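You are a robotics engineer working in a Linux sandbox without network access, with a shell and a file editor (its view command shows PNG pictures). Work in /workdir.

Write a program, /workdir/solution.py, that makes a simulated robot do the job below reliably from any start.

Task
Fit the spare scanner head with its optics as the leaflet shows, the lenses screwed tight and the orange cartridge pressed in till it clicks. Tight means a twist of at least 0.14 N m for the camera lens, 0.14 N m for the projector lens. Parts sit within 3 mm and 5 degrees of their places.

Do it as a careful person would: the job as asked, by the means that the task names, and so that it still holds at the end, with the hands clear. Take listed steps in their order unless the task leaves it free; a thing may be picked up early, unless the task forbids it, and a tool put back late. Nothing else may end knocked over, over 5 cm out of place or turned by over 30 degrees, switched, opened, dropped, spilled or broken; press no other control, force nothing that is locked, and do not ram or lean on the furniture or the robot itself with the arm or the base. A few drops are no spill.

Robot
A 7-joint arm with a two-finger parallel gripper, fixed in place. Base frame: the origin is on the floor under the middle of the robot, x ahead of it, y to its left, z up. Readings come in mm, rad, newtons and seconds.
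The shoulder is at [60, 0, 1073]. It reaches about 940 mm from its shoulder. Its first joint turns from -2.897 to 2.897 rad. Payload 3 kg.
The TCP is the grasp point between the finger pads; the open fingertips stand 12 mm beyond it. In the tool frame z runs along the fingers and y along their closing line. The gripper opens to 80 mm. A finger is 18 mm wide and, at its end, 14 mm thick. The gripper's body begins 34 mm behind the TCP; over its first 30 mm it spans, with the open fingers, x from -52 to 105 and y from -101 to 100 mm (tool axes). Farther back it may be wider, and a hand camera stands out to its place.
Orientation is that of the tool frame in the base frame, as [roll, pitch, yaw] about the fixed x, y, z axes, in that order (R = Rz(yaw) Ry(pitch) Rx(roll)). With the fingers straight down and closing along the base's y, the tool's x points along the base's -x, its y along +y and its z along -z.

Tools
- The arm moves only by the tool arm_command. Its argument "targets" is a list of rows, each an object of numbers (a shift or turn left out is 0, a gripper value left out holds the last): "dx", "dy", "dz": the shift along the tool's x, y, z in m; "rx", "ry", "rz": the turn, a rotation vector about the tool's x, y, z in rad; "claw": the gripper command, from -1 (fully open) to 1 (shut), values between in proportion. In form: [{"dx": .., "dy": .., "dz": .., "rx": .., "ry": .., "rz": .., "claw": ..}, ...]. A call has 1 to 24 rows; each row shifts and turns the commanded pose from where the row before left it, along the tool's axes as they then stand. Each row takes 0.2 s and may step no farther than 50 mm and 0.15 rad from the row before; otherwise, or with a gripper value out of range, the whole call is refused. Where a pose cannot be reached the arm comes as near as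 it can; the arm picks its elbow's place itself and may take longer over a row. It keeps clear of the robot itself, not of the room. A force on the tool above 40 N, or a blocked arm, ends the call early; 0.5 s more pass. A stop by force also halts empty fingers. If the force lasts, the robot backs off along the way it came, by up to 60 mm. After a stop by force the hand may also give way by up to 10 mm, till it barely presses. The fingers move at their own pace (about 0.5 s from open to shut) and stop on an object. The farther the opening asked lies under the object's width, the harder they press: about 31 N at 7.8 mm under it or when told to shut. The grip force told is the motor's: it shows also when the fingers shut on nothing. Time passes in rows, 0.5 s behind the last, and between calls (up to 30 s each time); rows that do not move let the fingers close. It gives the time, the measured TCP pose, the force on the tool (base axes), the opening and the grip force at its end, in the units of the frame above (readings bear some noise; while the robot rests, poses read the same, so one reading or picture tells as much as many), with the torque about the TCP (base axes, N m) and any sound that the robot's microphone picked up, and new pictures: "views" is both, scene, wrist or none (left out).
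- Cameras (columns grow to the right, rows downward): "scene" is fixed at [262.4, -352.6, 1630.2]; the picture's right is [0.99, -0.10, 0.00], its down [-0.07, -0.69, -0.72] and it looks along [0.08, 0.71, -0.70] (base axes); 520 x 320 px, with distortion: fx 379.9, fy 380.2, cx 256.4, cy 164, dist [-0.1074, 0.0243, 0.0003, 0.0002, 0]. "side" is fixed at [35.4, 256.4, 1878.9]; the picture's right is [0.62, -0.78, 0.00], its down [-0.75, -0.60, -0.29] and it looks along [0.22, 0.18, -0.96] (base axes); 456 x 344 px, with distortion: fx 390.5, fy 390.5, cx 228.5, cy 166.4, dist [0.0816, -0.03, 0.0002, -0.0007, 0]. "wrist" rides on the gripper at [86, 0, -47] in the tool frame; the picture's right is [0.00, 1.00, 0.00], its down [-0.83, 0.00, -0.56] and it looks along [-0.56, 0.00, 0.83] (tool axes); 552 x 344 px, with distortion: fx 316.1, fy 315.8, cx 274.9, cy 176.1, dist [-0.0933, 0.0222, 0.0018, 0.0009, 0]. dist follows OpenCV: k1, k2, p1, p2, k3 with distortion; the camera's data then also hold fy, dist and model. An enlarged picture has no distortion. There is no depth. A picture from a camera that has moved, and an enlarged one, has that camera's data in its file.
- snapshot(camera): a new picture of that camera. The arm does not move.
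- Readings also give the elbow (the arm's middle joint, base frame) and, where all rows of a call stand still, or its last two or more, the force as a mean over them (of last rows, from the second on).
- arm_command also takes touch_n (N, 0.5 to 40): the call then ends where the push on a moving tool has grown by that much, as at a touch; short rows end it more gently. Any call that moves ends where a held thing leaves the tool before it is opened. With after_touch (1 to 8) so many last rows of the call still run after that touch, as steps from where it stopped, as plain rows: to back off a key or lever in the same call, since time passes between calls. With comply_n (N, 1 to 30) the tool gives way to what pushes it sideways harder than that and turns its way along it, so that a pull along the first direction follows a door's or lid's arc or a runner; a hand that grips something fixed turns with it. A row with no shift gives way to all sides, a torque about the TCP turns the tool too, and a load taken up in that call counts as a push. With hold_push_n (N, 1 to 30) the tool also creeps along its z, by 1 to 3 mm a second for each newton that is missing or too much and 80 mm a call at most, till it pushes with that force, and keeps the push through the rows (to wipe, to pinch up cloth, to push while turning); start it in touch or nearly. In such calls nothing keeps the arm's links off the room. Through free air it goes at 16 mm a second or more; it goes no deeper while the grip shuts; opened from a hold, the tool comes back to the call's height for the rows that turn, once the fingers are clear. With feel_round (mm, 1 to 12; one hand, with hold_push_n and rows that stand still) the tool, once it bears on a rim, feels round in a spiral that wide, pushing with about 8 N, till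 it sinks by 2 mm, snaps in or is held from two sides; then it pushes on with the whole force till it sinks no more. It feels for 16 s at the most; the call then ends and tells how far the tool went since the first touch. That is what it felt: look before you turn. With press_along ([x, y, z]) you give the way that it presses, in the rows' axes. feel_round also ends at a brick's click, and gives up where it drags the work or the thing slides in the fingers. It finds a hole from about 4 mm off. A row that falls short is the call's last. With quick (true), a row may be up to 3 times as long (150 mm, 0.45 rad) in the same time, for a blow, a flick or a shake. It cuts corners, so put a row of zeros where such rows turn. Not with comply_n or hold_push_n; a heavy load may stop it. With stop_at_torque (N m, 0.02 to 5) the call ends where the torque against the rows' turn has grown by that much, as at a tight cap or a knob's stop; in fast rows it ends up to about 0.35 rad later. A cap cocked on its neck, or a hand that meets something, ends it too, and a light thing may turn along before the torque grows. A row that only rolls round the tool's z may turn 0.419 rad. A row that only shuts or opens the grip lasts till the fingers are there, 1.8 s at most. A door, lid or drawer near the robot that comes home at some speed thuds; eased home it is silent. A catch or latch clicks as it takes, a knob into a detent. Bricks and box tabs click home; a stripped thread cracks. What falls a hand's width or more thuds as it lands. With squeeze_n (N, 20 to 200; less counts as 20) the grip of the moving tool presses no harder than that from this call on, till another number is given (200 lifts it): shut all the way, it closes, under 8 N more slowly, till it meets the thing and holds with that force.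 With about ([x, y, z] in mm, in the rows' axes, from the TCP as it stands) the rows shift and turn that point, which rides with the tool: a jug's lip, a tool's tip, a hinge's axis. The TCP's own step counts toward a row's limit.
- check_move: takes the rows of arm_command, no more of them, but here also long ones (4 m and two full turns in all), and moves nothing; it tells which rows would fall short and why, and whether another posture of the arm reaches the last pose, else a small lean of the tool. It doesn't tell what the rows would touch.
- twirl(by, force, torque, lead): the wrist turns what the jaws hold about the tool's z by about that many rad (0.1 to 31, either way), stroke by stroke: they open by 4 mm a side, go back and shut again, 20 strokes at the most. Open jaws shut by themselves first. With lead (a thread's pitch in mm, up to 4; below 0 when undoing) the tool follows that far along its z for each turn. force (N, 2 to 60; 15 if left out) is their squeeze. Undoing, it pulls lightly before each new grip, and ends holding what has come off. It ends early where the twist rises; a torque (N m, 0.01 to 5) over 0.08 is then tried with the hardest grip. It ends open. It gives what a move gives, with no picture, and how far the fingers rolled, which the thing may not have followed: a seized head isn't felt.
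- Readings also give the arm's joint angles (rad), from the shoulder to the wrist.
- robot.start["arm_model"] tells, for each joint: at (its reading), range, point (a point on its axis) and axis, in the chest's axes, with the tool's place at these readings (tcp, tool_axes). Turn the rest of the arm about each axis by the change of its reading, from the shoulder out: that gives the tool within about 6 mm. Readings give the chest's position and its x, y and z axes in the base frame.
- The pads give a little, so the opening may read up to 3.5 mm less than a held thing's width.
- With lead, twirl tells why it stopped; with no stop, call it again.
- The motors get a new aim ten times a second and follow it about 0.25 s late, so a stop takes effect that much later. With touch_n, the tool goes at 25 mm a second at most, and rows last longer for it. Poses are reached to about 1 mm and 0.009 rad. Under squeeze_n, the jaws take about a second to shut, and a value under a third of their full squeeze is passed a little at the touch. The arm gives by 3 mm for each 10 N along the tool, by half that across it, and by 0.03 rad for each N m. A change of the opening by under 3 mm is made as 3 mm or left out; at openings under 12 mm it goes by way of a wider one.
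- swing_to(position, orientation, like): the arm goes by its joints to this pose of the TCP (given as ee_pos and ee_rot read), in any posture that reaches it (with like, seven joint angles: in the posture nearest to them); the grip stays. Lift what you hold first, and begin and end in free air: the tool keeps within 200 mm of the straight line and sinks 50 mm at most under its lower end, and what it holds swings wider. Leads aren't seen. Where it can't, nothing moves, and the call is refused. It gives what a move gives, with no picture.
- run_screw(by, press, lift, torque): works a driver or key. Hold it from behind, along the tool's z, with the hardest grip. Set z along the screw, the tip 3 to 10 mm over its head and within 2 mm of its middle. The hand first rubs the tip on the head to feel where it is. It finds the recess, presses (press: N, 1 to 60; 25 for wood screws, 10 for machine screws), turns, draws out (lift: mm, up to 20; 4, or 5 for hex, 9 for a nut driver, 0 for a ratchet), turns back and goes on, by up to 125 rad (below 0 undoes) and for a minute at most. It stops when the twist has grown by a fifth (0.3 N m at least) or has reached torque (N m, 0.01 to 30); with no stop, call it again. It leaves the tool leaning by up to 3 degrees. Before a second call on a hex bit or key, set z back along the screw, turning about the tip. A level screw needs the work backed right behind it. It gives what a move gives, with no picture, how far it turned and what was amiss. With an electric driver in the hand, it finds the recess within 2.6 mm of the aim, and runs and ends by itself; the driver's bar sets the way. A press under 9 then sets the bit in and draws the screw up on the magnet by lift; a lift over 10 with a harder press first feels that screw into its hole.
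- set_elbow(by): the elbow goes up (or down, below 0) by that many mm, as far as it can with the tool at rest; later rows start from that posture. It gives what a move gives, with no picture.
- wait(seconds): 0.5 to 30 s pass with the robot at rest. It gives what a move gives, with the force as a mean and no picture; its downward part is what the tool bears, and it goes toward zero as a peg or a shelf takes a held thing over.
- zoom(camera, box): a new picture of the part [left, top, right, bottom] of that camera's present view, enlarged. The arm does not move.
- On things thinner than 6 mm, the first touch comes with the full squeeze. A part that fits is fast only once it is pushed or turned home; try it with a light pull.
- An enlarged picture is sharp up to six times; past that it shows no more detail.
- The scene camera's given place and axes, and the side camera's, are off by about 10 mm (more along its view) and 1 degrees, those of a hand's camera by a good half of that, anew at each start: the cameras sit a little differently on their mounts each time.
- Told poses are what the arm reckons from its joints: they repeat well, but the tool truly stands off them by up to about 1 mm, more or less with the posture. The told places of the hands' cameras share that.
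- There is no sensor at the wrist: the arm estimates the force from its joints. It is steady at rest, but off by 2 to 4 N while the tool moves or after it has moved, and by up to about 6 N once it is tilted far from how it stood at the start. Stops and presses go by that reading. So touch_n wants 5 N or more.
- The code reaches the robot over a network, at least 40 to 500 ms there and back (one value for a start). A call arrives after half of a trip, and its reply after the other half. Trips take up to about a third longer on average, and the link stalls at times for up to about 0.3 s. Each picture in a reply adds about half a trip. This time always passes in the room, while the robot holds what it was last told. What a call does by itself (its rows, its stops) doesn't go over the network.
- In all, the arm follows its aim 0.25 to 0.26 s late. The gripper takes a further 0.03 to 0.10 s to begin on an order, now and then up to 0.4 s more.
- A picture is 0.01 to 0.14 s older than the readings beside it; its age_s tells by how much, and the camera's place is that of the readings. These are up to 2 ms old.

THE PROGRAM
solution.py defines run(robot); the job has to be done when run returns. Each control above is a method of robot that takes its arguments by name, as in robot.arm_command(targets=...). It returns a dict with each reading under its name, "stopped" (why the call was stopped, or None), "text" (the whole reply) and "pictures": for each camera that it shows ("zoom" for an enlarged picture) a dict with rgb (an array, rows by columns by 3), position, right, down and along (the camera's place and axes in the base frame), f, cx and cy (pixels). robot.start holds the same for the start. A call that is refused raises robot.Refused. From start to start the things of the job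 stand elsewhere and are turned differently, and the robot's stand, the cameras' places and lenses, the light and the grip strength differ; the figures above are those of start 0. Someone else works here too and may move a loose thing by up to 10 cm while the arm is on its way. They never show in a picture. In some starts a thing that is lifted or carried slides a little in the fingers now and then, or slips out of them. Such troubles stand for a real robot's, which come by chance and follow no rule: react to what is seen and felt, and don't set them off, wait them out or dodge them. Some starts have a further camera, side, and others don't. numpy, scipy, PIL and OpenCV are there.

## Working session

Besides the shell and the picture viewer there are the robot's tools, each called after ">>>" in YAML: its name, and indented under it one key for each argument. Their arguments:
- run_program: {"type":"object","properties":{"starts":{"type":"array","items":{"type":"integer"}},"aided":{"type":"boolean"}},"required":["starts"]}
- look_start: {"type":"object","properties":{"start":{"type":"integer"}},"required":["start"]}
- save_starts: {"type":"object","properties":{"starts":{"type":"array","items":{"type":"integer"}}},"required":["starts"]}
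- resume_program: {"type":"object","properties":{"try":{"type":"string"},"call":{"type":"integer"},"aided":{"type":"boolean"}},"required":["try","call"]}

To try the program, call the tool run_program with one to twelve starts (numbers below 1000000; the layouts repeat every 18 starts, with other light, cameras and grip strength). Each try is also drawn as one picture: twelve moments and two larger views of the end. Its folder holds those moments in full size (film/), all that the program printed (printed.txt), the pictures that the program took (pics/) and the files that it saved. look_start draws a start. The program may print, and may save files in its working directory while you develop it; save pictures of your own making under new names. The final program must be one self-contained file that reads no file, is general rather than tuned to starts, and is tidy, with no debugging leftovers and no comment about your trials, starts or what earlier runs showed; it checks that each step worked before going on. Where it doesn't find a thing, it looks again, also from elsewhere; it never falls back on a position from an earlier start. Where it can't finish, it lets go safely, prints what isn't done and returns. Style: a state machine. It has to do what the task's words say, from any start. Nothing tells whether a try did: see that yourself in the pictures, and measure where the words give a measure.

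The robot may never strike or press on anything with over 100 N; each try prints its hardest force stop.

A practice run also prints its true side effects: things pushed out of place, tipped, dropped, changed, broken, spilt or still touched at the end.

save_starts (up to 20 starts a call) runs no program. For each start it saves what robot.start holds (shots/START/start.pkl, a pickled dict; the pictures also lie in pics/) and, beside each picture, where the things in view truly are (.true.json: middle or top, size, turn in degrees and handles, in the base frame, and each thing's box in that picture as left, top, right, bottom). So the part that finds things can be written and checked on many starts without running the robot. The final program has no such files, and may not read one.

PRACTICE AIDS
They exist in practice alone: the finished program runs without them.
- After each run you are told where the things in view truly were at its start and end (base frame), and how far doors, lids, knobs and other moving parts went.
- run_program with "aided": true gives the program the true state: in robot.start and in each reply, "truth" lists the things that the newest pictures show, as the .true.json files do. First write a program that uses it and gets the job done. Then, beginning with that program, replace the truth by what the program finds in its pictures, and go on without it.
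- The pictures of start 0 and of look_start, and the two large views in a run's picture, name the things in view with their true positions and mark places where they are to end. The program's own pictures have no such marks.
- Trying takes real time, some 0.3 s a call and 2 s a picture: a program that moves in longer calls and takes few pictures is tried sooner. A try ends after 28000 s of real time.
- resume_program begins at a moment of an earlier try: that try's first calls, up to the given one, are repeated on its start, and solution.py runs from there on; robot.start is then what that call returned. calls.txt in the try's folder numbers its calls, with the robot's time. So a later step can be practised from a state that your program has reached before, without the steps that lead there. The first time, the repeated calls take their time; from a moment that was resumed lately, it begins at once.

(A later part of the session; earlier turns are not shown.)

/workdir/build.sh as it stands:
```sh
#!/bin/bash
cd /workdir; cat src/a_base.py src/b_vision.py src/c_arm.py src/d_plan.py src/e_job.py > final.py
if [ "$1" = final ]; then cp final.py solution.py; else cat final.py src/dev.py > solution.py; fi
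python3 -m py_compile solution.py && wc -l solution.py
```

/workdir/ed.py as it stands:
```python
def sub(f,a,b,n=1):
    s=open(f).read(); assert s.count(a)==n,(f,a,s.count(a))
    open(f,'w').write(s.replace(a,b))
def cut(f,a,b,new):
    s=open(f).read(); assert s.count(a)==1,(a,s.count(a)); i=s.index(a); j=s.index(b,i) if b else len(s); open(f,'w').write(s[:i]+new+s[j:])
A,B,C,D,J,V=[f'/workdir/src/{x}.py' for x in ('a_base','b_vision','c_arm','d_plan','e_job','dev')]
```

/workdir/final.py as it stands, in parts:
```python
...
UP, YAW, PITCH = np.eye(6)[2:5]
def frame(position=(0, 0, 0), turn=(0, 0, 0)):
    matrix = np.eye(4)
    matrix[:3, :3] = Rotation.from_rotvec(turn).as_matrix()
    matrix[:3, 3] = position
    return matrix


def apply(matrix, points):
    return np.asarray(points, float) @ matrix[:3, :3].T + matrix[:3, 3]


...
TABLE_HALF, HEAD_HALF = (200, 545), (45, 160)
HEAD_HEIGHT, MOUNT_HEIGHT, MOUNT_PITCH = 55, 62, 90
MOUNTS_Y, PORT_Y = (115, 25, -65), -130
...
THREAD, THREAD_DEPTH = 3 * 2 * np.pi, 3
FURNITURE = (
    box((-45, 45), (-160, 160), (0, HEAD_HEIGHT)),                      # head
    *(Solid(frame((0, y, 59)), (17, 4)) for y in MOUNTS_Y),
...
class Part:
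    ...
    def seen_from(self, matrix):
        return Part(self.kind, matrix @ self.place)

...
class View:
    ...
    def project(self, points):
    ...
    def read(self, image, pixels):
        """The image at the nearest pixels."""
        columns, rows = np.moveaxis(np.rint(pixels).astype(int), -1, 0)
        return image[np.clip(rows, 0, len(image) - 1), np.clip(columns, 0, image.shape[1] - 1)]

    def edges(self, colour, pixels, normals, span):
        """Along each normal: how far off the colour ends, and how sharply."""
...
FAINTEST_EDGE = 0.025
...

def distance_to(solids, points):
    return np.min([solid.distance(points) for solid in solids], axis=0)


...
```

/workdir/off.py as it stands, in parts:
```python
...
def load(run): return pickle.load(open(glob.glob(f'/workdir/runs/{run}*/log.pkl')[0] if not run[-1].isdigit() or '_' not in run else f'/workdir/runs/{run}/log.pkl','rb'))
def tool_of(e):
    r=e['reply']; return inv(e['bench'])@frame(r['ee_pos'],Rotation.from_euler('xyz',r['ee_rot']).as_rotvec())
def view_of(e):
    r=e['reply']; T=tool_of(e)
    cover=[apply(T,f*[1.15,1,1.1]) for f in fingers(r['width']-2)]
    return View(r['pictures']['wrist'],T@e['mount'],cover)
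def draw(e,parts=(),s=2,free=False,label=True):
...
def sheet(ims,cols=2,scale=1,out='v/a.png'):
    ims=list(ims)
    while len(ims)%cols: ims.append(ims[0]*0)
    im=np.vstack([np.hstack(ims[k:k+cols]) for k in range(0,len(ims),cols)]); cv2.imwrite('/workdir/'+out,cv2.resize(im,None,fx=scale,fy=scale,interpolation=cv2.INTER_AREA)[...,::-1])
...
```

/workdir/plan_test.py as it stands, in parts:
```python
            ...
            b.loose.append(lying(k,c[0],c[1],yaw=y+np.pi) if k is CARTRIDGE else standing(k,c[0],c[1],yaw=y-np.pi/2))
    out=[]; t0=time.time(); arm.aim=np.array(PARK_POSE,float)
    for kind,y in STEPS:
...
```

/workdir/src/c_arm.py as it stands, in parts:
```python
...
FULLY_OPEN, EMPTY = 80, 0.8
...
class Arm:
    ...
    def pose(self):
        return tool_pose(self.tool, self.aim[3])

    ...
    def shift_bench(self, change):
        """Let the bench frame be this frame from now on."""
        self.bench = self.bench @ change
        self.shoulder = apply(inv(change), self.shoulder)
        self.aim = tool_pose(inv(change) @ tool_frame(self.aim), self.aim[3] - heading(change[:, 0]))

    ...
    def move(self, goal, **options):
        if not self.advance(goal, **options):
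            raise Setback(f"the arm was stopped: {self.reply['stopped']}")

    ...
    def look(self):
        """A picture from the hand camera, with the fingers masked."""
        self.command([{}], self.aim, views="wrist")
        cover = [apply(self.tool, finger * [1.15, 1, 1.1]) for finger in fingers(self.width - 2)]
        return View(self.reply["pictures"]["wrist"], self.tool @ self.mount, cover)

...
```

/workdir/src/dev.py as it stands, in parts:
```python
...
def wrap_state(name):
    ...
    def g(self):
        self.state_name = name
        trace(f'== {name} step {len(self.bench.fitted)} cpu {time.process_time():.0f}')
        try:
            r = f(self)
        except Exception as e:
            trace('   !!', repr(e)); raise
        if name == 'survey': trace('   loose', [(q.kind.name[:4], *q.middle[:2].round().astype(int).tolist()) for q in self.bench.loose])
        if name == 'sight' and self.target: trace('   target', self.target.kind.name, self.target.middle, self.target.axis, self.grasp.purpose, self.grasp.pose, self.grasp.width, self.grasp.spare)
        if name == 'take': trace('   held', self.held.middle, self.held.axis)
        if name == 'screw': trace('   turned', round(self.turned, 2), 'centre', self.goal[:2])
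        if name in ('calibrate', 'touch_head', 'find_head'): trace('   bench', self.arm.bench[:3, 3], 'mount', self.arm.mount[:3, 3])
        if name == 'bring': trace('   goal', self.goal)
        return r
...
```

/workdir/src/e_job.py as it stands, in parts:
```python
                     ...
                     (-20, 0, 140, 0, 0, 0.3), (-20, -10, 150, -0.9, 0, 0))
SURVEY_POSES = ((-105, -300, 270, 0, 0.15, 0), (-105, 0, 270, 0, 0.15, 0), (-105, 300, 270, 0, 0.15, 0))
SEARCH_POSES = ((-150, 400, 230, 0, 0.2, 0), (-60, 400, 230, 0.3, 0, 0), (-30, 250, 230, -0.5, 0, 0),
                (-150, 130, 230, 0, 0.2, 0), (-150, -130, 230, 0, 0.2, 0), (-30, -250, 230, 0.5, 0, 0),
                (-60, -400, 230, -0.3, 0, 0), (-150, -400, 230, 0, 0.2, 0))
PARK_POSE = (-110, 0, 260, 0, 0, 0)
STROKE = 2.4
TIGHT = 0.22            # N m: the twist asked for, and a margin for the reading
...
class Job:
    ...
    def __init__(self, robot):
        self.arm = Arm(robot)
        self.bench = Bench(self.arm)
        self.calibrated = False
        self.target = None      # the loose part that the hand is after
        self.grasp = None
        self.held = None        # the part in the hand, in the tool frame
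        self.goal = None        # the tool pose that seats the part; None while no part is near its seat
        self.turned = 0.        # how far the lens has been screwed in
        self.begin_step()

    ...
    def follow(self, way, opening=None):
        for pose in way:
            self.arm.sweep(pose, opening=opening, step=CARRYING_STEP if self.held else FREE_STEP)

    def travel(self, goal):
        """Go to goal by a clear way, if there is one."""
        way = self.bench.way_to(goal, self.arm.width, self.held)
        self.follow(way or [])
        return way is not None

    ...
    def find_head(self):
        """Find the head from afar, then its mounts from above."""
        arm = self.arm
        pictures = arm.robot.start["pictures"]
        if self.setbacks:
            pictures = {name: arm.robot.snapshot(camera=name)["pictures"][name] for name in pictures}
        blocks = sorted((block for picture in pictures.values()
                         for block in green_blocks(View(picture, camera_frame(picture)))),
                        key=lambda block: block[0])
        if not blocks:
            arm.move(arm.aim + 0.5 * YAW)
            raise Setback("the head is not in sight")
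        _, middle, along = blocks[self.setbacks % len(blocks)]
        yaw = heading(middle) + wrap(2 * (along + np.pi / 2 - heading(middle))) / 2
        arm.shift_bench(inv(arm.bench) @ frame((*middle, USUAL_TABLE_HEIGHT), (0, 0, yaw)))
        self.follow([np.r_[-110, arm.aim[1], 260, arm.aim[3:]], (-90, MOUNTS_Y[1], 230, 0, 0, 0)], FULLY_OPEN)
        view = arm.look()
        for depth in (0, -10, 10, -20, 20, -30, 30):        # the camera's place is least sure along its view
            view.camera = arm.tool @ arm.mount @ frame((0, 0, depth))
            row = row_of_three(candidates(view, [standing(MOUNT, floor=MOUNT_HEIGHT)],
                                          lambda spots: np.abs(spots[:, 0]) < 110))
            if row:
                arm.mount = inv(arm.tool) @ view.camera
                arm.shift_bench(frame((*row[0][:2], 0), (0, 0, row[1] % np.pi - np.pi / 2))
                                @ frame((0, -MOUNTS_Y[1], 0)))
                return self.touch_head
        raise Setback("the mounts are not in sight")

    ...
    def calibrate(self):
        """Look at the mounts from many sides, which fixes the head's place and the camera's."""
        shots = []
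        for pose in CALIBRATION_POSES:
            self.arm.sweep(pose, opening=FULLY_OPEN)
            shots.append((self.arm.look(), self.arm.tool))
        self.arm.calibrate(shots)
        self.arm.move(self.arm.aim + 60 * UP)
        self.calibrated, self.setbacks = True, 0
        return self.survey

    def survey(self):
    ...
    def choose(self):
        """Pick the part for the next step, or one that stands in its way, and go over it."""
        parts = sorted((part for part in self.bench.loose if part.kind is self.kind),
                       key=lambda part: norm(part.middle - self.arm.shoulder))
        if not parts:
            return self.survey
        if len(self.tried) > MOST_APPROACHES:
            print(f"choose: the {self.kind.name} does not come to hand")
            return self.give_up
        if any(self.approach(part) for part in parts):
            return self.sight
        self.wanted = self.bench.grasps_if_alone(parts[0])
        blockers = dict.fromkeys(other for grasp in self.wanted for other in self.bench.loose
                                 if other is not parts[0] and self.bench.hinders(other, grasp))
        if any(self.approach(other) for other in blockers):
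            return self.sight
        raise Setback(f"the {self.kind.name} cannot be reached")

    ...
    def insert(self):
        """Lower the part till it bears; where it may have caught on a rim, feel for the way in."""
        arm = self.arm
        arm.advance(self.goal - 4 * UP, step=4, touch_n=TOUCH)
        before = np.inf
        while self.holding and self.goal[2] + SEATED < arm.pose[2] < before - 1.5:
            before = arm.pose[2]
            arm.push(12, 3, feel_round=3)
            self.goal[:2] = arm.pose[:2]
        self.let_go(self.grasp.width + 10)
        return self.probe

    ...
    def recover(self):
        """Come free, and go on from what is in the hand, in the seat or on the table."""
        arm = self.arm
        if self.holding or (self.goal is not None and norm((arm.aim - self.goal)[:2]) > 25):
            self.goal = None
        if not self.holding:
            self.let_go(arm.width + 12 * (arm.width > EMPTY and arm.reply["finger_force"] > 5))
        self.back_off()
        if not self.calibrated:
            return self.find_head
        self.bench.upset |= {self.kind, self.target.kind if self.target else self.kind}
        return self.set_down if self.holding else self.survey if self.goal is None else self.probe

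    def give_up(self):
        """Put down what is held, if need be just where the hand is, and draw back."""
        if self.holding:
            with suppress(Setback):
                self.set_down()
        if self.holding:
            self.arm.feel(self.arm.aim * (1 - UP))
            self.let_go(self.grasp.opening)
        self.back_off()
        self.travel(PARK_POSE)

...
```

>>> resume_program:
  try: "031_start172"
  call: 129

```text
start 172: the program ran to its end; ended at 254 s after 3 calls; force stops 0; side effects: none; picture: runs/033_start172/film.png
truly, at the start (base frame, mm): blue filter middle [418.0, 615.0, 749.0], turned -74.0 degrees; lens hood middle [832.0, 313.0, 754.0], turned 124.0 degrees; blue filter middle [390.0, 486.0, 749.0], turned 44.0 degrees; lens hood middle [751.0, 262.0, 754.0], turned -20.0 degrees; blue filter middle [284.0, 719.0, 749.0], turned -160.0 degrees; lens hood middle [635.0, 197.0, 754.0], turned -173.0 degrees; yellow lens guard middle [456.0, 330.0, 752.0], turned -45.0 degrees; camera lens middle [329.0, 449.0, 765.0], turned 60.0 degrees; projector lens middle [372.0, 664.0, 765.0], turned 3.0 degrees; camera lens middle [313.0, 596.0, 765.0], turned 3.0 degrees; drying cartridge middle [718.0, 126.0, 751.0], turned -27.0 degrees; leaflet middle [654.0, 534.0, 958.0], turned -45.0 degrees; spare scanner head middle [555.0, 435.0, 773.0], turned -45.0 degrees
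truly, at the end (base frame, mm): blue filter middle [537.0, 453.0, 804.0], turned -33.0 degrees; lens hood middle [832.0, 313.0, 754.0], turned 124.0 degrees; lens hood middle [751.0, 262.0, 754.0], turned -20.0 degrees; blue filter middle [601.0, 389.0, 804.0], turned -146.0 degrees; lens hood middle [635.0, 197.0, 754.0], turned -173.0 degrees; yellow lens guard middle [456.0, 330.0, 752.0], turned -45.0 degrees; camera lens middle [474.0, 516.0, 823.0], turned 126.0 degrees; projector lens middle [372.0, 664.0, 765.0], turned 3.0 degrees; camera lens middle [313.0, 596.0, 765.0], turned 3.0 degrees; drying cartridge middle [718.0, 126.0, 751.0], turned -27.0 degrees; leaflet middle [654.0, 534.0, 958.0], turned -45.0 degrees; spare scanner head middle [555.0, 435.0, 773.0], turned -45.0 degrees
[473.1, 516.9, 843.6]
t: 251.6
ee_pos: [473.1, 516.8, 843.6]
ee_rot: [3.141, 0.003, -1.166]
ft_force: [-0.5, 2.2, -2.8]
mean force: [-2.46, -0.11, 6.47]
ft_torque: [-0.13, -0.07, 0.15]
width: 37.1
finger_force: 34.3
joint angles: [0.623, 0.66, 0.302, 1.765, -0.264, 0.756, -0.918]
elbow: [253.9, 169.1, 1274.1]
joints allow a turn about the tool's z of: [3.665, -3.142]
the tool went since the first touch: [0.0, -0.1, 0.0]
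chest position: [0
```

```bash
cd /workdir && cat > solution.py <<'E'
import numpy as np
def run(robot):
    print(robot.start['ee_pos'])
    for o in (dict(feel_round=3, comply_n=5),dict(feel_round=3, comply_n=8),dict(feel_round=1),dict(feel_round=2),dict(feel_round=3),dict(feel_round=3, comply_n=5),):
        r=robot.arm_command(targets=[{}]*3, hold_push_n=12, **o)
        print(o,r['t'],r['ee_pos'],r['ee_rot'],r['ft_force'],[l for l in r['text'].split('\n') if 'went' in l])
    r=robot.arm_command(targets=[{'claw':-0.2}])
    r=robot.arm_command(targets=[{'dz':-0.04}]*2)
E
```

```text
(no output)
```

>>> resume_program:
  try: "031_start172"
  call: 129

```text
start 172: the program ran to its end; ended at 311 s after 8 calls; force stops 0; side effects: none; picture: runs/034_start172/film.png
truly, at the start (base frame, mm): blue filter middle [418.0, 615.0, 749.0], turned -74.0 degrees; lens hood middle [832.0, 313.0, 754.0], turned 124.0 degrees; blue filter middle [390.0, 486.0, 749.0], turned 44.0 degrees; lens hood middle [751.0, 262.0, 754.0], turned -20.0 degrees; blue filter middle [284.0, 719.0, 749.0], turned -160.0 degrees; lens hood middle [635.0, 197.0, 754.0], turned -173.0 degrees; yellow lens guard middle [456.0, 330.0, 752.0], turned -45.0 degrees; camera lens middle [329.0, 449.0, 765.0], turned 60.0 degrees; projector lens middle [372.0, 664.0, 765.0], turned 3.0 degrees; camera lens middle [313.0, 596.0, 765.0], turned 3.0 degrees; drying cartridge middle [718.0, 126.0, 751.0], turned -27.0 degrees; leaflet middle [654.0, 534.0, 958.0], turned -45.0 degrees; spare scanner head middle [555.0, 435.0, 773.0], turned -45.0 degrees
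truly, at the end (base frame, mm): blue filter middle [535.0, 452.0, 804.0], turned -32.0 degrees; lens hood middle [832.0, 313.0, 754.0], turned 124.0 degrees; lens hood middle [751.0, 262.0, 754.0], turned -20.0 degrees; blue filter middle [600.0, 389.0, 804.0], turned -145.0 degrees; lens hood middle [635.0, 197.0, 754.0], turned -173.0 degrees; yellow lens guard middle [456.0, 330.0, 752.0], turned -45.0 degrees; camera lens middle [470.0, 514.0, 823.0], turned 125.0 degrees; projector lens middle [372.0, 664.0, 765.0], turned 3.0 degrees; camera lens middle [313.0, 596.0, 765.0], turned 3.0 degrees; drying cartridge middle [718.0, 126.0, 751.0], turned -27.0 degrees; leaflet middle [654.0, 534.0, 958.0], turned -45.0 degrees; spare scanner head middle [553.0, 434.0, 773.0], turned -44.0 degrees
[473.1, 516.9, 843.6]
{'feel_round': 3, 'comply_n': 5} 251.6 [473.1, 516.8, 843.6] [3.141, 0.003, -1.166] [-0.5, 2.2, -2.8] ['the tool went since the first touch: [0.0, -0.1, 0.0]']
{'feel_round': 3, 'comply_n': 8} 269.1 [472.3, 516.6, 843.2] [-3.133, 0.033, -1.131] [7.7, 6.3, 5.7] ['the tool went since the first touch: [-0.9, -0.2, -0.2]']
{'feel_round': 1} 279.9 [472.4, 516.7, 843.1] [-3.133, 0.033, -1.145] [-2.5, 0.5, -0.1] ['the tool went since the first touch: [0.1, 0.0, 0.0]']
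{'feel_round': 2} 284.2 [472.4, 516.7, 843.1] [-3.135, 0.036, -1.144] [1.1, 5.0, -3.4] ['the tool went since the first touch: [-0.1, 0.0, 0.0]']
{'feel_round': 3} 301.8 [470.1, 514.8, 843.2] [-3.133, 0.038, -1.161] [-2.8, -3.1, 9.1] ['the tool went since the first touch: [-2.2, -1.9, -0.1]']
{'feel_round': 3, 'comply_n': 5} 308.5 [470.0, 514.8, 843.2] [-3.131, 0.04, -1.155] [2.2, 3.6, -1.2] ['the tool went since the first touch: [-0.1, -0.1, 0.0]']
```

```bash
cd /workdir && cat > solution.py <<'E'
import numpy as np
from scipy.spatial.transform import Rotation as R
def run(robot):
    s=robot.start; P0=np.array(s['ee_pos']); R0=R.from_euler('xyz',s['ee_rot']); r=s
    def go(r,P,n=1,**o):
        Rn=R.from_euler('xyz',r['ee_rot']); d=Rn.inv().apply(P-np.array(r['ee_pos']))/1000/n; t=(Rn.inv()*R0).as_rotvec()/n
        return robot.arm_command(targets=[dict(dx=d[0],dy=d[1],dz=d[2],rx=t[0],ry=t[1],rz=t[2])]*n,**o)
    for off,c in (((2,0),6),((0,2),6),((-2,0),6),((0,-2),6),((-2,-2),6),((2,2),6),((1.5,-1.5),6),((-1.2,1.2),6)):
        r=go(r,P0+[*off,-15]); r=go(r,P0+[*off,-36],6,touch_n=8); a=np.array(r['ee_pos'])-P0; t=r['t']
        r=robot.arm_command(targets=[{}]*3, hold_push_n=12, feel_round=3, comply_n=c)
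        print(off,a.round(1),round(r['t']-t),(np.array(r['ee_pos'])-P0).round(1),(R0.inv()*R.from_euler('xyz',r['ee_rot'])).as_rotvec().round(3),r['ft_force'],[l[-22:] for l in r['text'].split('\n') if 'went' in l])
        r=robot.arm_command(targets=[{'dz':-0.005}]*3)
E
```

```text
(no output)
```

>>> resume_program:
  try: "031_start172"
  call: 128

```text
start 172: the program ran to its end; ended at 377 s after 32 calls; force stops 0; side effects: so lens0 is still touched; picture: runs/035_start172/film.png
truly, at the start (base frame, mm): blue filter middle [418.0, 615.0, 749.0], turned -74.0 degrees; lens hood middle [832.0, 313.0, 754.0], turned 124.0 degrees; blue filter middle [390.0, 486.0, 749.0], turned 44.0 degrees; lens hood middle [751.0, 262.0, 754.0], turned -20.0 degrees; blue filter middle [284.0, 719.0, 749.0], turned -160.0 degrees; lens hood middle [635.0, 197.0, 754.0], turned -173.0 degrees; yellow lens guard middle [456.0, 330.0, 752.0], turned -45.0 degrees; camera lens middle [329.0, 449.0, 765.0], turned 60.0 degrees; projector lens middle [372.0, 664.0, 765.0], turned 3.0 degrees; camera lens middle [313.0, 596.0, 765.0], turned 3.0 degrees; drying cartridge middle [718.0, 126.0, 751.0], turned -27.0 degrees; leaflet middle [654.0, 534.0, 958.0], turned -45.0 degrees; spare scanner head middle [555.0, 435.0, 773.0], turned -45.0 degrees
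truly, at the end (base frame, mm): blue filter middle [533.0, 449.0, 804.0], turned -31.0 degrees; lens hood middle [832.0, 313.0, 754.0], turned 124.0 degrees; blue filter middle [467.0, 510.0, 804.0], turned 62.0 degrees; lens hood middle [751.0, 262.0, 754.0], turned -20.0 degrees; blue filter middle [599.0, 387.0, 804.0], turned -144.0 degrees; lens hood middle [635.0, 197.0, 754.0], turned -173.0 degrees; yellow lens guard middle [456.0, 330.0, 752.0], turned -45.0 degrees; camera lens middle [471.0, 515.0, 842.0], turned 125.0 degrees; projector lens middle [372.0, 664.0, 765.0], turned 3.0 degrees; camera lens middle [313.0, 596.0, 765.0], turned 3.0 degrees; drying cartridge middle [718.0, 126.0, 751.0], turned -27.0 degrees; spare scanner head middle [551.0, 432.0, 773.0], turned -43.0 degrees; leaflet middle [654.0, 534.0, 958.0], turned -45.0 degrees
(2, 0) [  0.8  -0.1 -27.3] 4 [ -0.1   0.  -29.3] [-0.005  0.002  0.002] [-1.8, 0.5, 0.7] ['uch: [-0.1, 0.0, -0.1]']
(0, 2) [ -0.2   2.3 -25.4] 7 [ -0.8   0.2 -29.7] [-0.004 -0.008  0.002] [-0.1, 0.5, 1.1] ['ch: [-0.4, -2.5, -3.6]']
(-2, 0) [ -1.5  -0.6 -29.6] 18 [ -3.5  -1.8 -29.9] [-0.     0.003 -0.035] [-4.0, 1.6, 7.2] ['ch: [-1.9, -1.5, -0.1]']
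(0, -2) [ -0.5  -1.9 -17.3] 14 [ -5.6  -5.  -29.9] [0.001 0.    0.042] [0.5, 0.0, 0.2] ['ch: [-5.2, -3.4, -4.7]']
(-2, -2) [ -2.2  -2.  -25.5] 15 [ -6.5  -4.8 -30.4] [-0.007 -0.007  0.028] [-1.6, 0.4, -1.1] ['ch: [-4.3, -2.7, -5.1]']
(2, 2) [  2.5   2.1 -15.7] 18 [  0.2   4.7 -16.8] [-0.004  0.008  0.021] [-1.2, -4.1, 9.0] ['uch: [-2.5, 2.4, -0.7]']
(1.5, -1.5) [  1.5  -1.4 -15.9] 10 [ -2.7  -1.5 -26.9] [-0.026  0.007 -0.014] [-1.9, -0.3, 2.6] ['h: [-4.0, -0.6, -10.5]']
(-1.2, 1.2) [ -0.3   1.8 -16.5] 12 [ -3.5  -0.3 -27.2] [-0.03   0.003  0.007] [-1.8, 0.4, 2.0] ['h: [-3.3, -1.8, -10.5]']
```

```bash
cd /workdir && python3 - <<'E'
from ed import *
sub(B,'''def distance_to(solids, points):''','''HEAD_EDGE = np.array([[-HEAD_HALF[0], y, 0, -1, 0, 0] for y in range(-140, 141, 7)]      # point, outward
                     + [[x, side * HEAD_HALF[1], HEAD_HEIGHT, 0, side, 0]
                        for x, side in product(range(-36, 31, 3), (-1, 1))], float)


def head_outline(view):
    """How far out the head's edge seems to lie at each point of HEAD_EDGE; nan where it does not show."""
    pixels = view.project(HEAD_EDGE[:, :3])
    outward = view.project(HEAD_EDGE[:, :3] + HEAD_EDGE[:, 3:]) - pixels
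    scale = norm(outward, axis=1)
    offsets, strength = view.edges("dark", pixels, outward / scale[:, None], 12)
    return np.where((strength > 2 * FAINTEST_EDGE) & (view.read(view.free, pixels) > 0), offsets / scale, np.nan)


def head_motion(growth):
    """The motion of the head that accounts for this change of its outline; none if that is slight or unclear."""
    shown = ~np.isnan(growth)
    points, outward = HEAD_EDGE[shown, :3], HEAD_EDGE[shown, 3:]
    slope = np.c_[outward[:, :2], np.cross(points, outward)[:, 2] / HEAD_HALF[1]]
    fit = least_squares(lambda values: np.r_[slope @ values - growth[shown], 0.03 * values], np.zeros(3),
                        loss="soft_l1", f_scale=0.3)
    x, y, turn = fit.x * ((np.abs(fit.fun) < 0.7).sum() > len(HEAD_EDGE) / 2 and norm(fit.x) > 1)
    print(fit.x, shown.sum(), (np.abs(fit.fun) < 0.7).sum())
    return frame((x, y, 0), (0, 0, turn / HEAD_HALF[1]))


def distance_to(solids, points):''')
E
cat > u10.py <<'E'
from off import *
ims=[]
for d in sorted(glob.glob('runs/028_*')+glob.glob('runs/03[01]_*')):
    L=pickle.load(open(d+'/log.pkl','rb')); E=[e for e in L if e['state']=='survey' and norm(tool_of(e)[:3,3]-[-105,0,270])<5]
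    if len(E)<2: continue
    ref=head_outline(view_of(E[0])); print(d,np.nanmedian(ref[:41]).round(1),np.nanmedian(ref[41::2]).round(1),np.nanmedian(ref[42::2]).round(1),np.isfinite(ref).sum())
    for e in E[1:]:
        print('   ',e['step'],end=' '); now=head_outline(view_of(e)); head_motion(now-ref)
    if '172' in d or '113' in d:
        for e in (E[0],E[-1]):
            v=view_of(e); im=draw(e,s=2); o=head_outline(v)
            for p,k in zip(HEAD_EDGE,o):
                if np.isfinite(k): cv2.circle(im,tuple((v.project(p[:3]+k*p[3:])*2+.5).round().astype(int).tolist()),1,(255,0,0),-1)
            ims.append(im)
sheet(ims,2,.75)
E
python3 u10.py
```

```text
runs/028_start110 -2.7 -2.1 -2.3 85
    5 [ 0.12 -0.42  0.17] 85 81
runs/028_start111 -3.5 -1.6 -3.0 87
    5 [-0.06  0.2   0.17] 87 88
runs/028_start113 -3.3 -2.3 -2.1 87
    2 [-0.64 -0.04  0.42] 87 90
    4 [-0.69 -0.21  0.35] 87 88
    10 [-0.81 -0.54  0.64] 87 84
runs/028_start114 -3.7 -0.9 -3.7 87
    6 [-0.49  0.35 -0.11] 87 88
runs/028_start122 -2.9 -2.1 -2.8 87
    2 [ 0.1  -0.35  0.16] 87 90
runs/028_start123 -3.1 -1.7 -3.2 87
    10 [-0.58  0.11 -0.26] 87 84
runs/028_start124 -2.9 -2.2 -2.6 87
    10 [ 0.24 -0.17  0.  ] 87 84
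    10 [-0.1  -0.64  0.1 ] 87 84
runs/028_start125 -3.1 -1.7 -3.1 87
    1 [0.11 0.22 0.06] 87 90
    5 [-0.76  0.28  0.5 ] 87 88
runs/030_start134 -3.4 -2.2 -2.1 84
    4 [-0.43 -0.45  0.14] 84 84
runs/030_start137 -2.6 -1.9 -3.1 87
    5 [ 0.3  -0.17  0.21] 87 88
runs/030_start141 -2.9 -1.8 -3.1 87
    5 [0.12 0.03 0.01] 85 84
runs/030_start143 -2.9 -2.3 -2.6 87
    5 [-0.44 -0.2   0.54] 87 88
    5 [-0.53  0.33  0.2 ] 87 88
runs/031_start164 -2.9 -2.1 -2.5 85
    5 [-0.2   0.37 -0.14] 85 80
runs/031_start168 -2.8 -2.4 -2.2 87
    4 [ 0.1  -0.3   0.51] 87 88
    4 [ 0.29 -0.29  0.85] 87 88
runs/031_start172 -3.3 -1.5 -3.0 87
    5 [-2.23  0.56  2.98] 87 88
    9 [-1.91  1.16  2.85] 87 84
```

View /workdir/v/a.png

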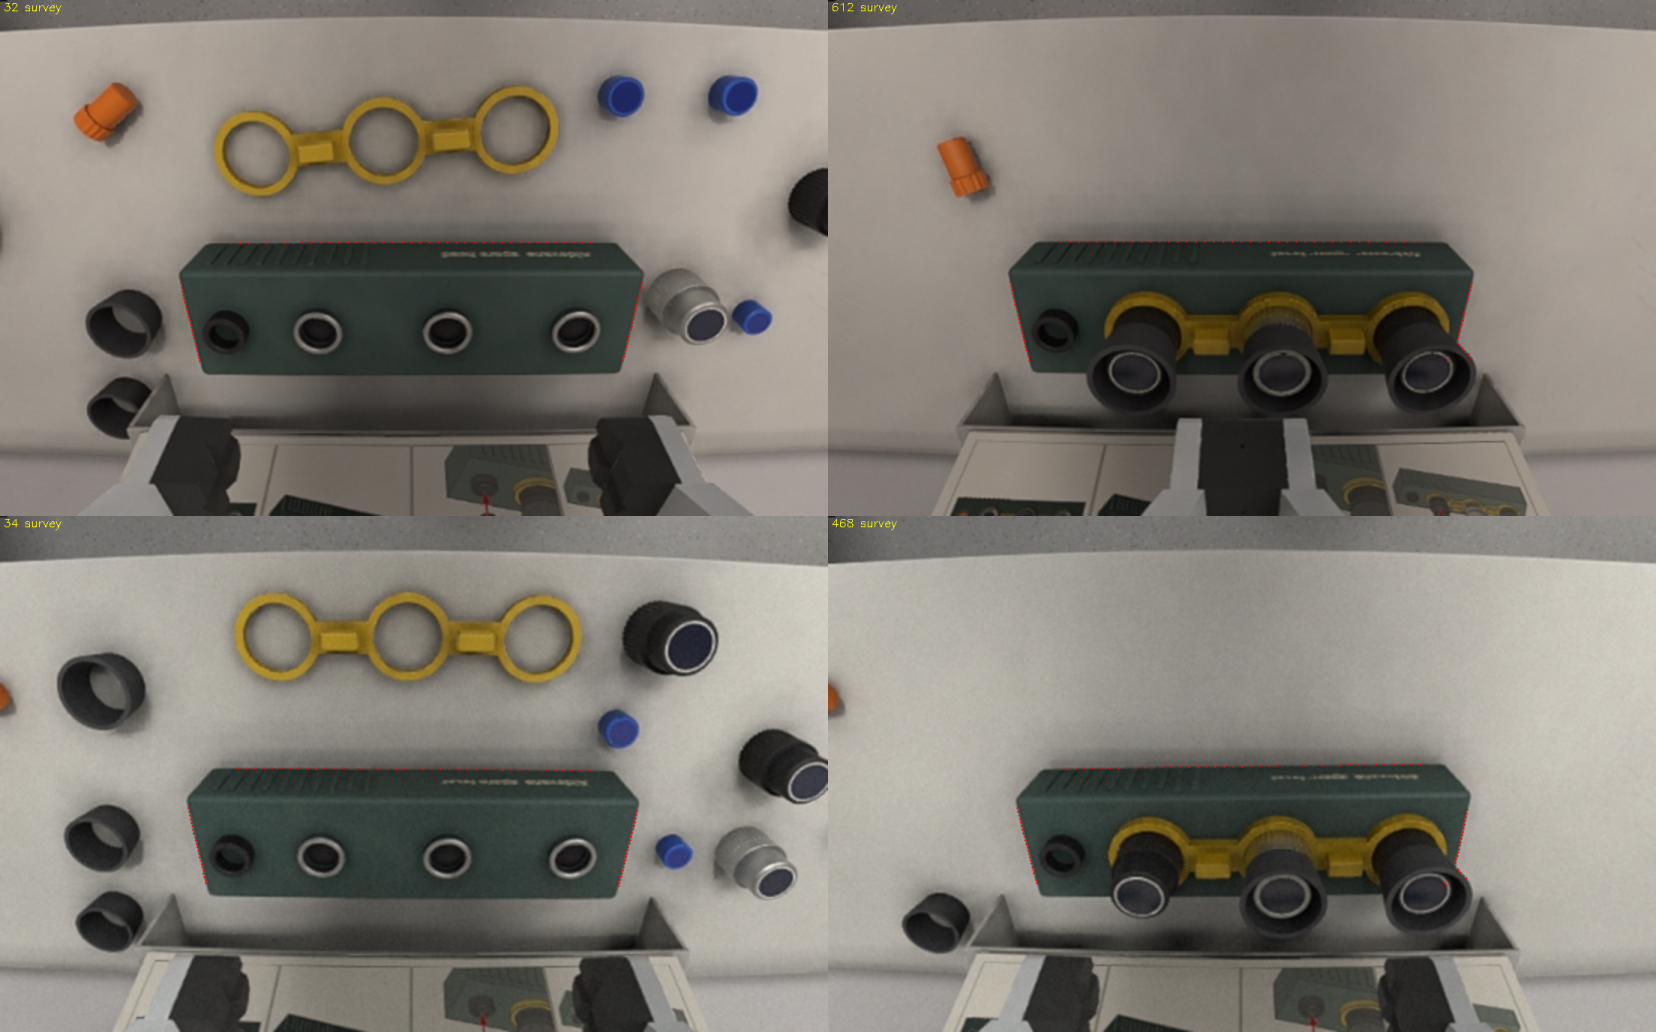

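```bash
cd /workdir && python3 - <<'E'
from ed import *
cut(B,"HEAD_EDGE = np.array(","def distance_to",'''def head_outline(view):
    """How far out the head's edge seems to lie at each point of HEAD_EDGE; nan where it does not show."""
    pixels = view.project(HEAD_EDGE[:, :3])
    outward = view.project(HEAD_EDGE[:, :3] + HEAD_EDGE[:, 3:]) - pixels
    scale = norm(outward, axis=1)
    offsets, strength = view.edges("dark", pixels, outward / scale[:, None], 12)
    shown = (strength > 2 * FAINTEST_EDGE) & (view.read(view.free, pixels) > 0)
    return np.where(shown, offsets / scale, np.nan)


def head_motion(growth):
    """The motion of the head that changes its outline by so much; none if it is slight or unclear."""
    shown = ~np.isnan(growth)
    points, outward = HEAD_EDGE[shown, :3], HEAD_EDGE[shown, 3:]
    slope = np.c_[outward[:, :2], np.cross(points, outward)[:, 2] / HEAD_HALF[1]]
    fit = least_squares(lambda values: np.r_[slope @ values - growth[shown], 0.03 * values], np.zeros(3),
                        loss="soft_l1", f_scale=0.3)
    x, y, turn = fit.x * (norm(fit.x) > 1.3 and (np.abs(fit.fun) < 0.7).sum() > len(HEAD_EDGE) / 2)
    return frame((x, y, 0), (0, 0, turn / HEAD_HALF[1]))


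''')
sub(A,'''FURNITURE = (
''','''HEAD_EDGE = np.array(       # points along its foot and across its ends, each with the way outward
    [[-HEAD_HALF[0], y, 0, -1, 0, 0] for y in range(-140, 141, 7)]
    + [[x, side * HEAD_HALF[1], HEAD_HEIGHT, 0, side, 0] for x in range(-36, 10, 3) for side in (-1, 1)])
FURNITURE = (
''')
sub(J,'''SURVEY_POSES = ((-105, -300, 270, 0, 0.15, 0), (-105, 0, 270, 0, 0.15, 0), (-105, 300, 270, 0, 0.15, 0))
''','''OVERVIEW_POSE = (-105, 0, 270, 0, 0.15, 0)
SURVEY_POSES = ((-105, -300, 270, 0, 0.15, 0), OVERVIEW_POSE, (-105, 300, 270, 0, 0.15, 0))
''')
sub(J,'''PARK_POSE = (-110, 0, 260, 0, 0, 0)
''','')
sub(J,"self.travel(PARK_POSE)","self.travel(OVERVIEW_POSE)",2)
sub(J,'''        self.calibrated = False
''','''        self.outline = None     # the head's, as seen once the bench frame is calibrated
        self.head_in_doubt = False
''')
sub(J,'''        self.arm.move(self.arm.aim + 60 * UP)
        self.calibrated, self.setbacks = True, 0
        return self.survey
''','''        self.arm.move(OVERVIEW_POSE)
        self.outline, self.setbacks = head_outline(self.arm.look()), 0
        return self.survey

    def check_head(self):
        """The head stands loose: if the work has shifted it, let the bench frame follow."""
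        self.head_in_doubt = False
        if self.travel(OVERVIEW_POSE):
            motion = head_motion(head_outline(self.arm.look()) - self.outline)
            self.arm.shift_bench(motion)
            self.bench.loose = [part.seen_from(inv(motion)) for part in self.bench.loose]
        return self.choose
''')
sub(J,'''        parts = sorted((part for part in self.bench.loose if part.kind is self.kind),
''','''        if self.head_in_doubt:
            return self.check_head
        parts = sorted((part for part in self.bench.loose if part.kind is self.kind),
''')
sub(J,'''            self.goal[:2] = arm.pose[:2]
''','''            self.head_in_doubt |= norm((arm.pose - self.goal)[:2]) > 1.5
            self.goal[:2] = arm.pose[:2]
''')
sub(J,'''        if not self.calibrated:
            return self.find_head
''','''        if self.outline is None:
            return self.find_head
        self.head_in_doubt = True
''')
sub(J,'''        self.follow([np.r_[-110, arm.aim[1], 260, arm.aim[3:]], (-90, MOUNTS_Y[1], 230, 0, 0, 0)], FULLY_OPEN)
        view = arm.look()
        for depth in (0, -10, 10, -20, 20, -30, 30):        # the camera's place is least sure along its view
''','''        above = (-90 + 25 * (self.setbacks % 3), MOUNTS_Y[1], 230 + 40 * (self.setbacks % 2), 0, 0, 0)
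        self.follow([np.r_[-110, arm.aim[1], 260, arm.aim[3:]], above], FULLY_OPEN)
        view = arm.look()
        for depth in sorted(range(-40, 41, 10), key=abs):       # the camera's place is least sure in depth
''')
sub(V,"if name in ('calibrate', 'touch_head', 'find_head'):","if name in ('calibrate', 'touch_head', 'find_head', 'check_head'):")
E
sed -i 's/PARK_POSE/OVERVIEW_POSE/' plan_test.py src/x*.py; ./build.sh; cat src/x4.py
```

```text
1603 solution.py

_bring = Job.bring
def bring(self):
    step = len(self.bench.fitted)
    if step not in self.drops: return _bring(self)
    self.drops.remove(step); arm = self.arm; travel = self.travel
    def dropping(goal):
        self.travel = travel
        way = self.bench.way_to(goal, arm.width, self.held)
        poses = [p for a, b in zip((arm.aim, *way), way) for p in between(a, b, 45, 0.14)]
        over = [k for k, p in enumerate(poses) if abs(p[0]) < 75 and abs(p[1]) < 190]
        k = max(int(self.rng.choice(over)), 1); k0 = max(k - 20, 0)
        for p in poses[:k0]: arm.move(p)
        rows = arm.rows(poses[k0:k + 2]); rows[k - k0]['claw'] = claw(arm.width + 8)
        arm.command(rows, poses[k0:k + 2][-1]); arm.grip(0); arm.look()
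        T = [(t['name'], apply(inv(arm.bench), t['centre']).round(), t['tilt']) for t in arm.reply['truth']]
        print('dropped', self.kind.name, 'step', step, 'at', poses[k][:3].round(), [t for t in T if self.kind.name in t[0] and norm(t[1][:2] - poses[k][:2]) < 200 and (self.kind is not CAMERA or 'proj' not in t[0])])
        raise Setback('dropped')
    self.travel = dropping
    return _bring(self)
bring.__name__ = 'bring'; Job.bring = bring
def run(robot):
    def main(proxy):
        j = proxy.job = Job(proxy)
        j.rng = np.random.default_rng(int(abs(robot.start["ee_pos"][0] + robot.start["ee_pos"][1]) * 10))
        j.drops = [int(j.rng.integers(0, 3)), int(j.rng.integers(3, 6)), int(j.rng.integers(6, 10)), 10]
        j.drops = j.drops[int(j.rng.integers(0, 3)):]
        j.run()
    dev_run(robot, main)
```

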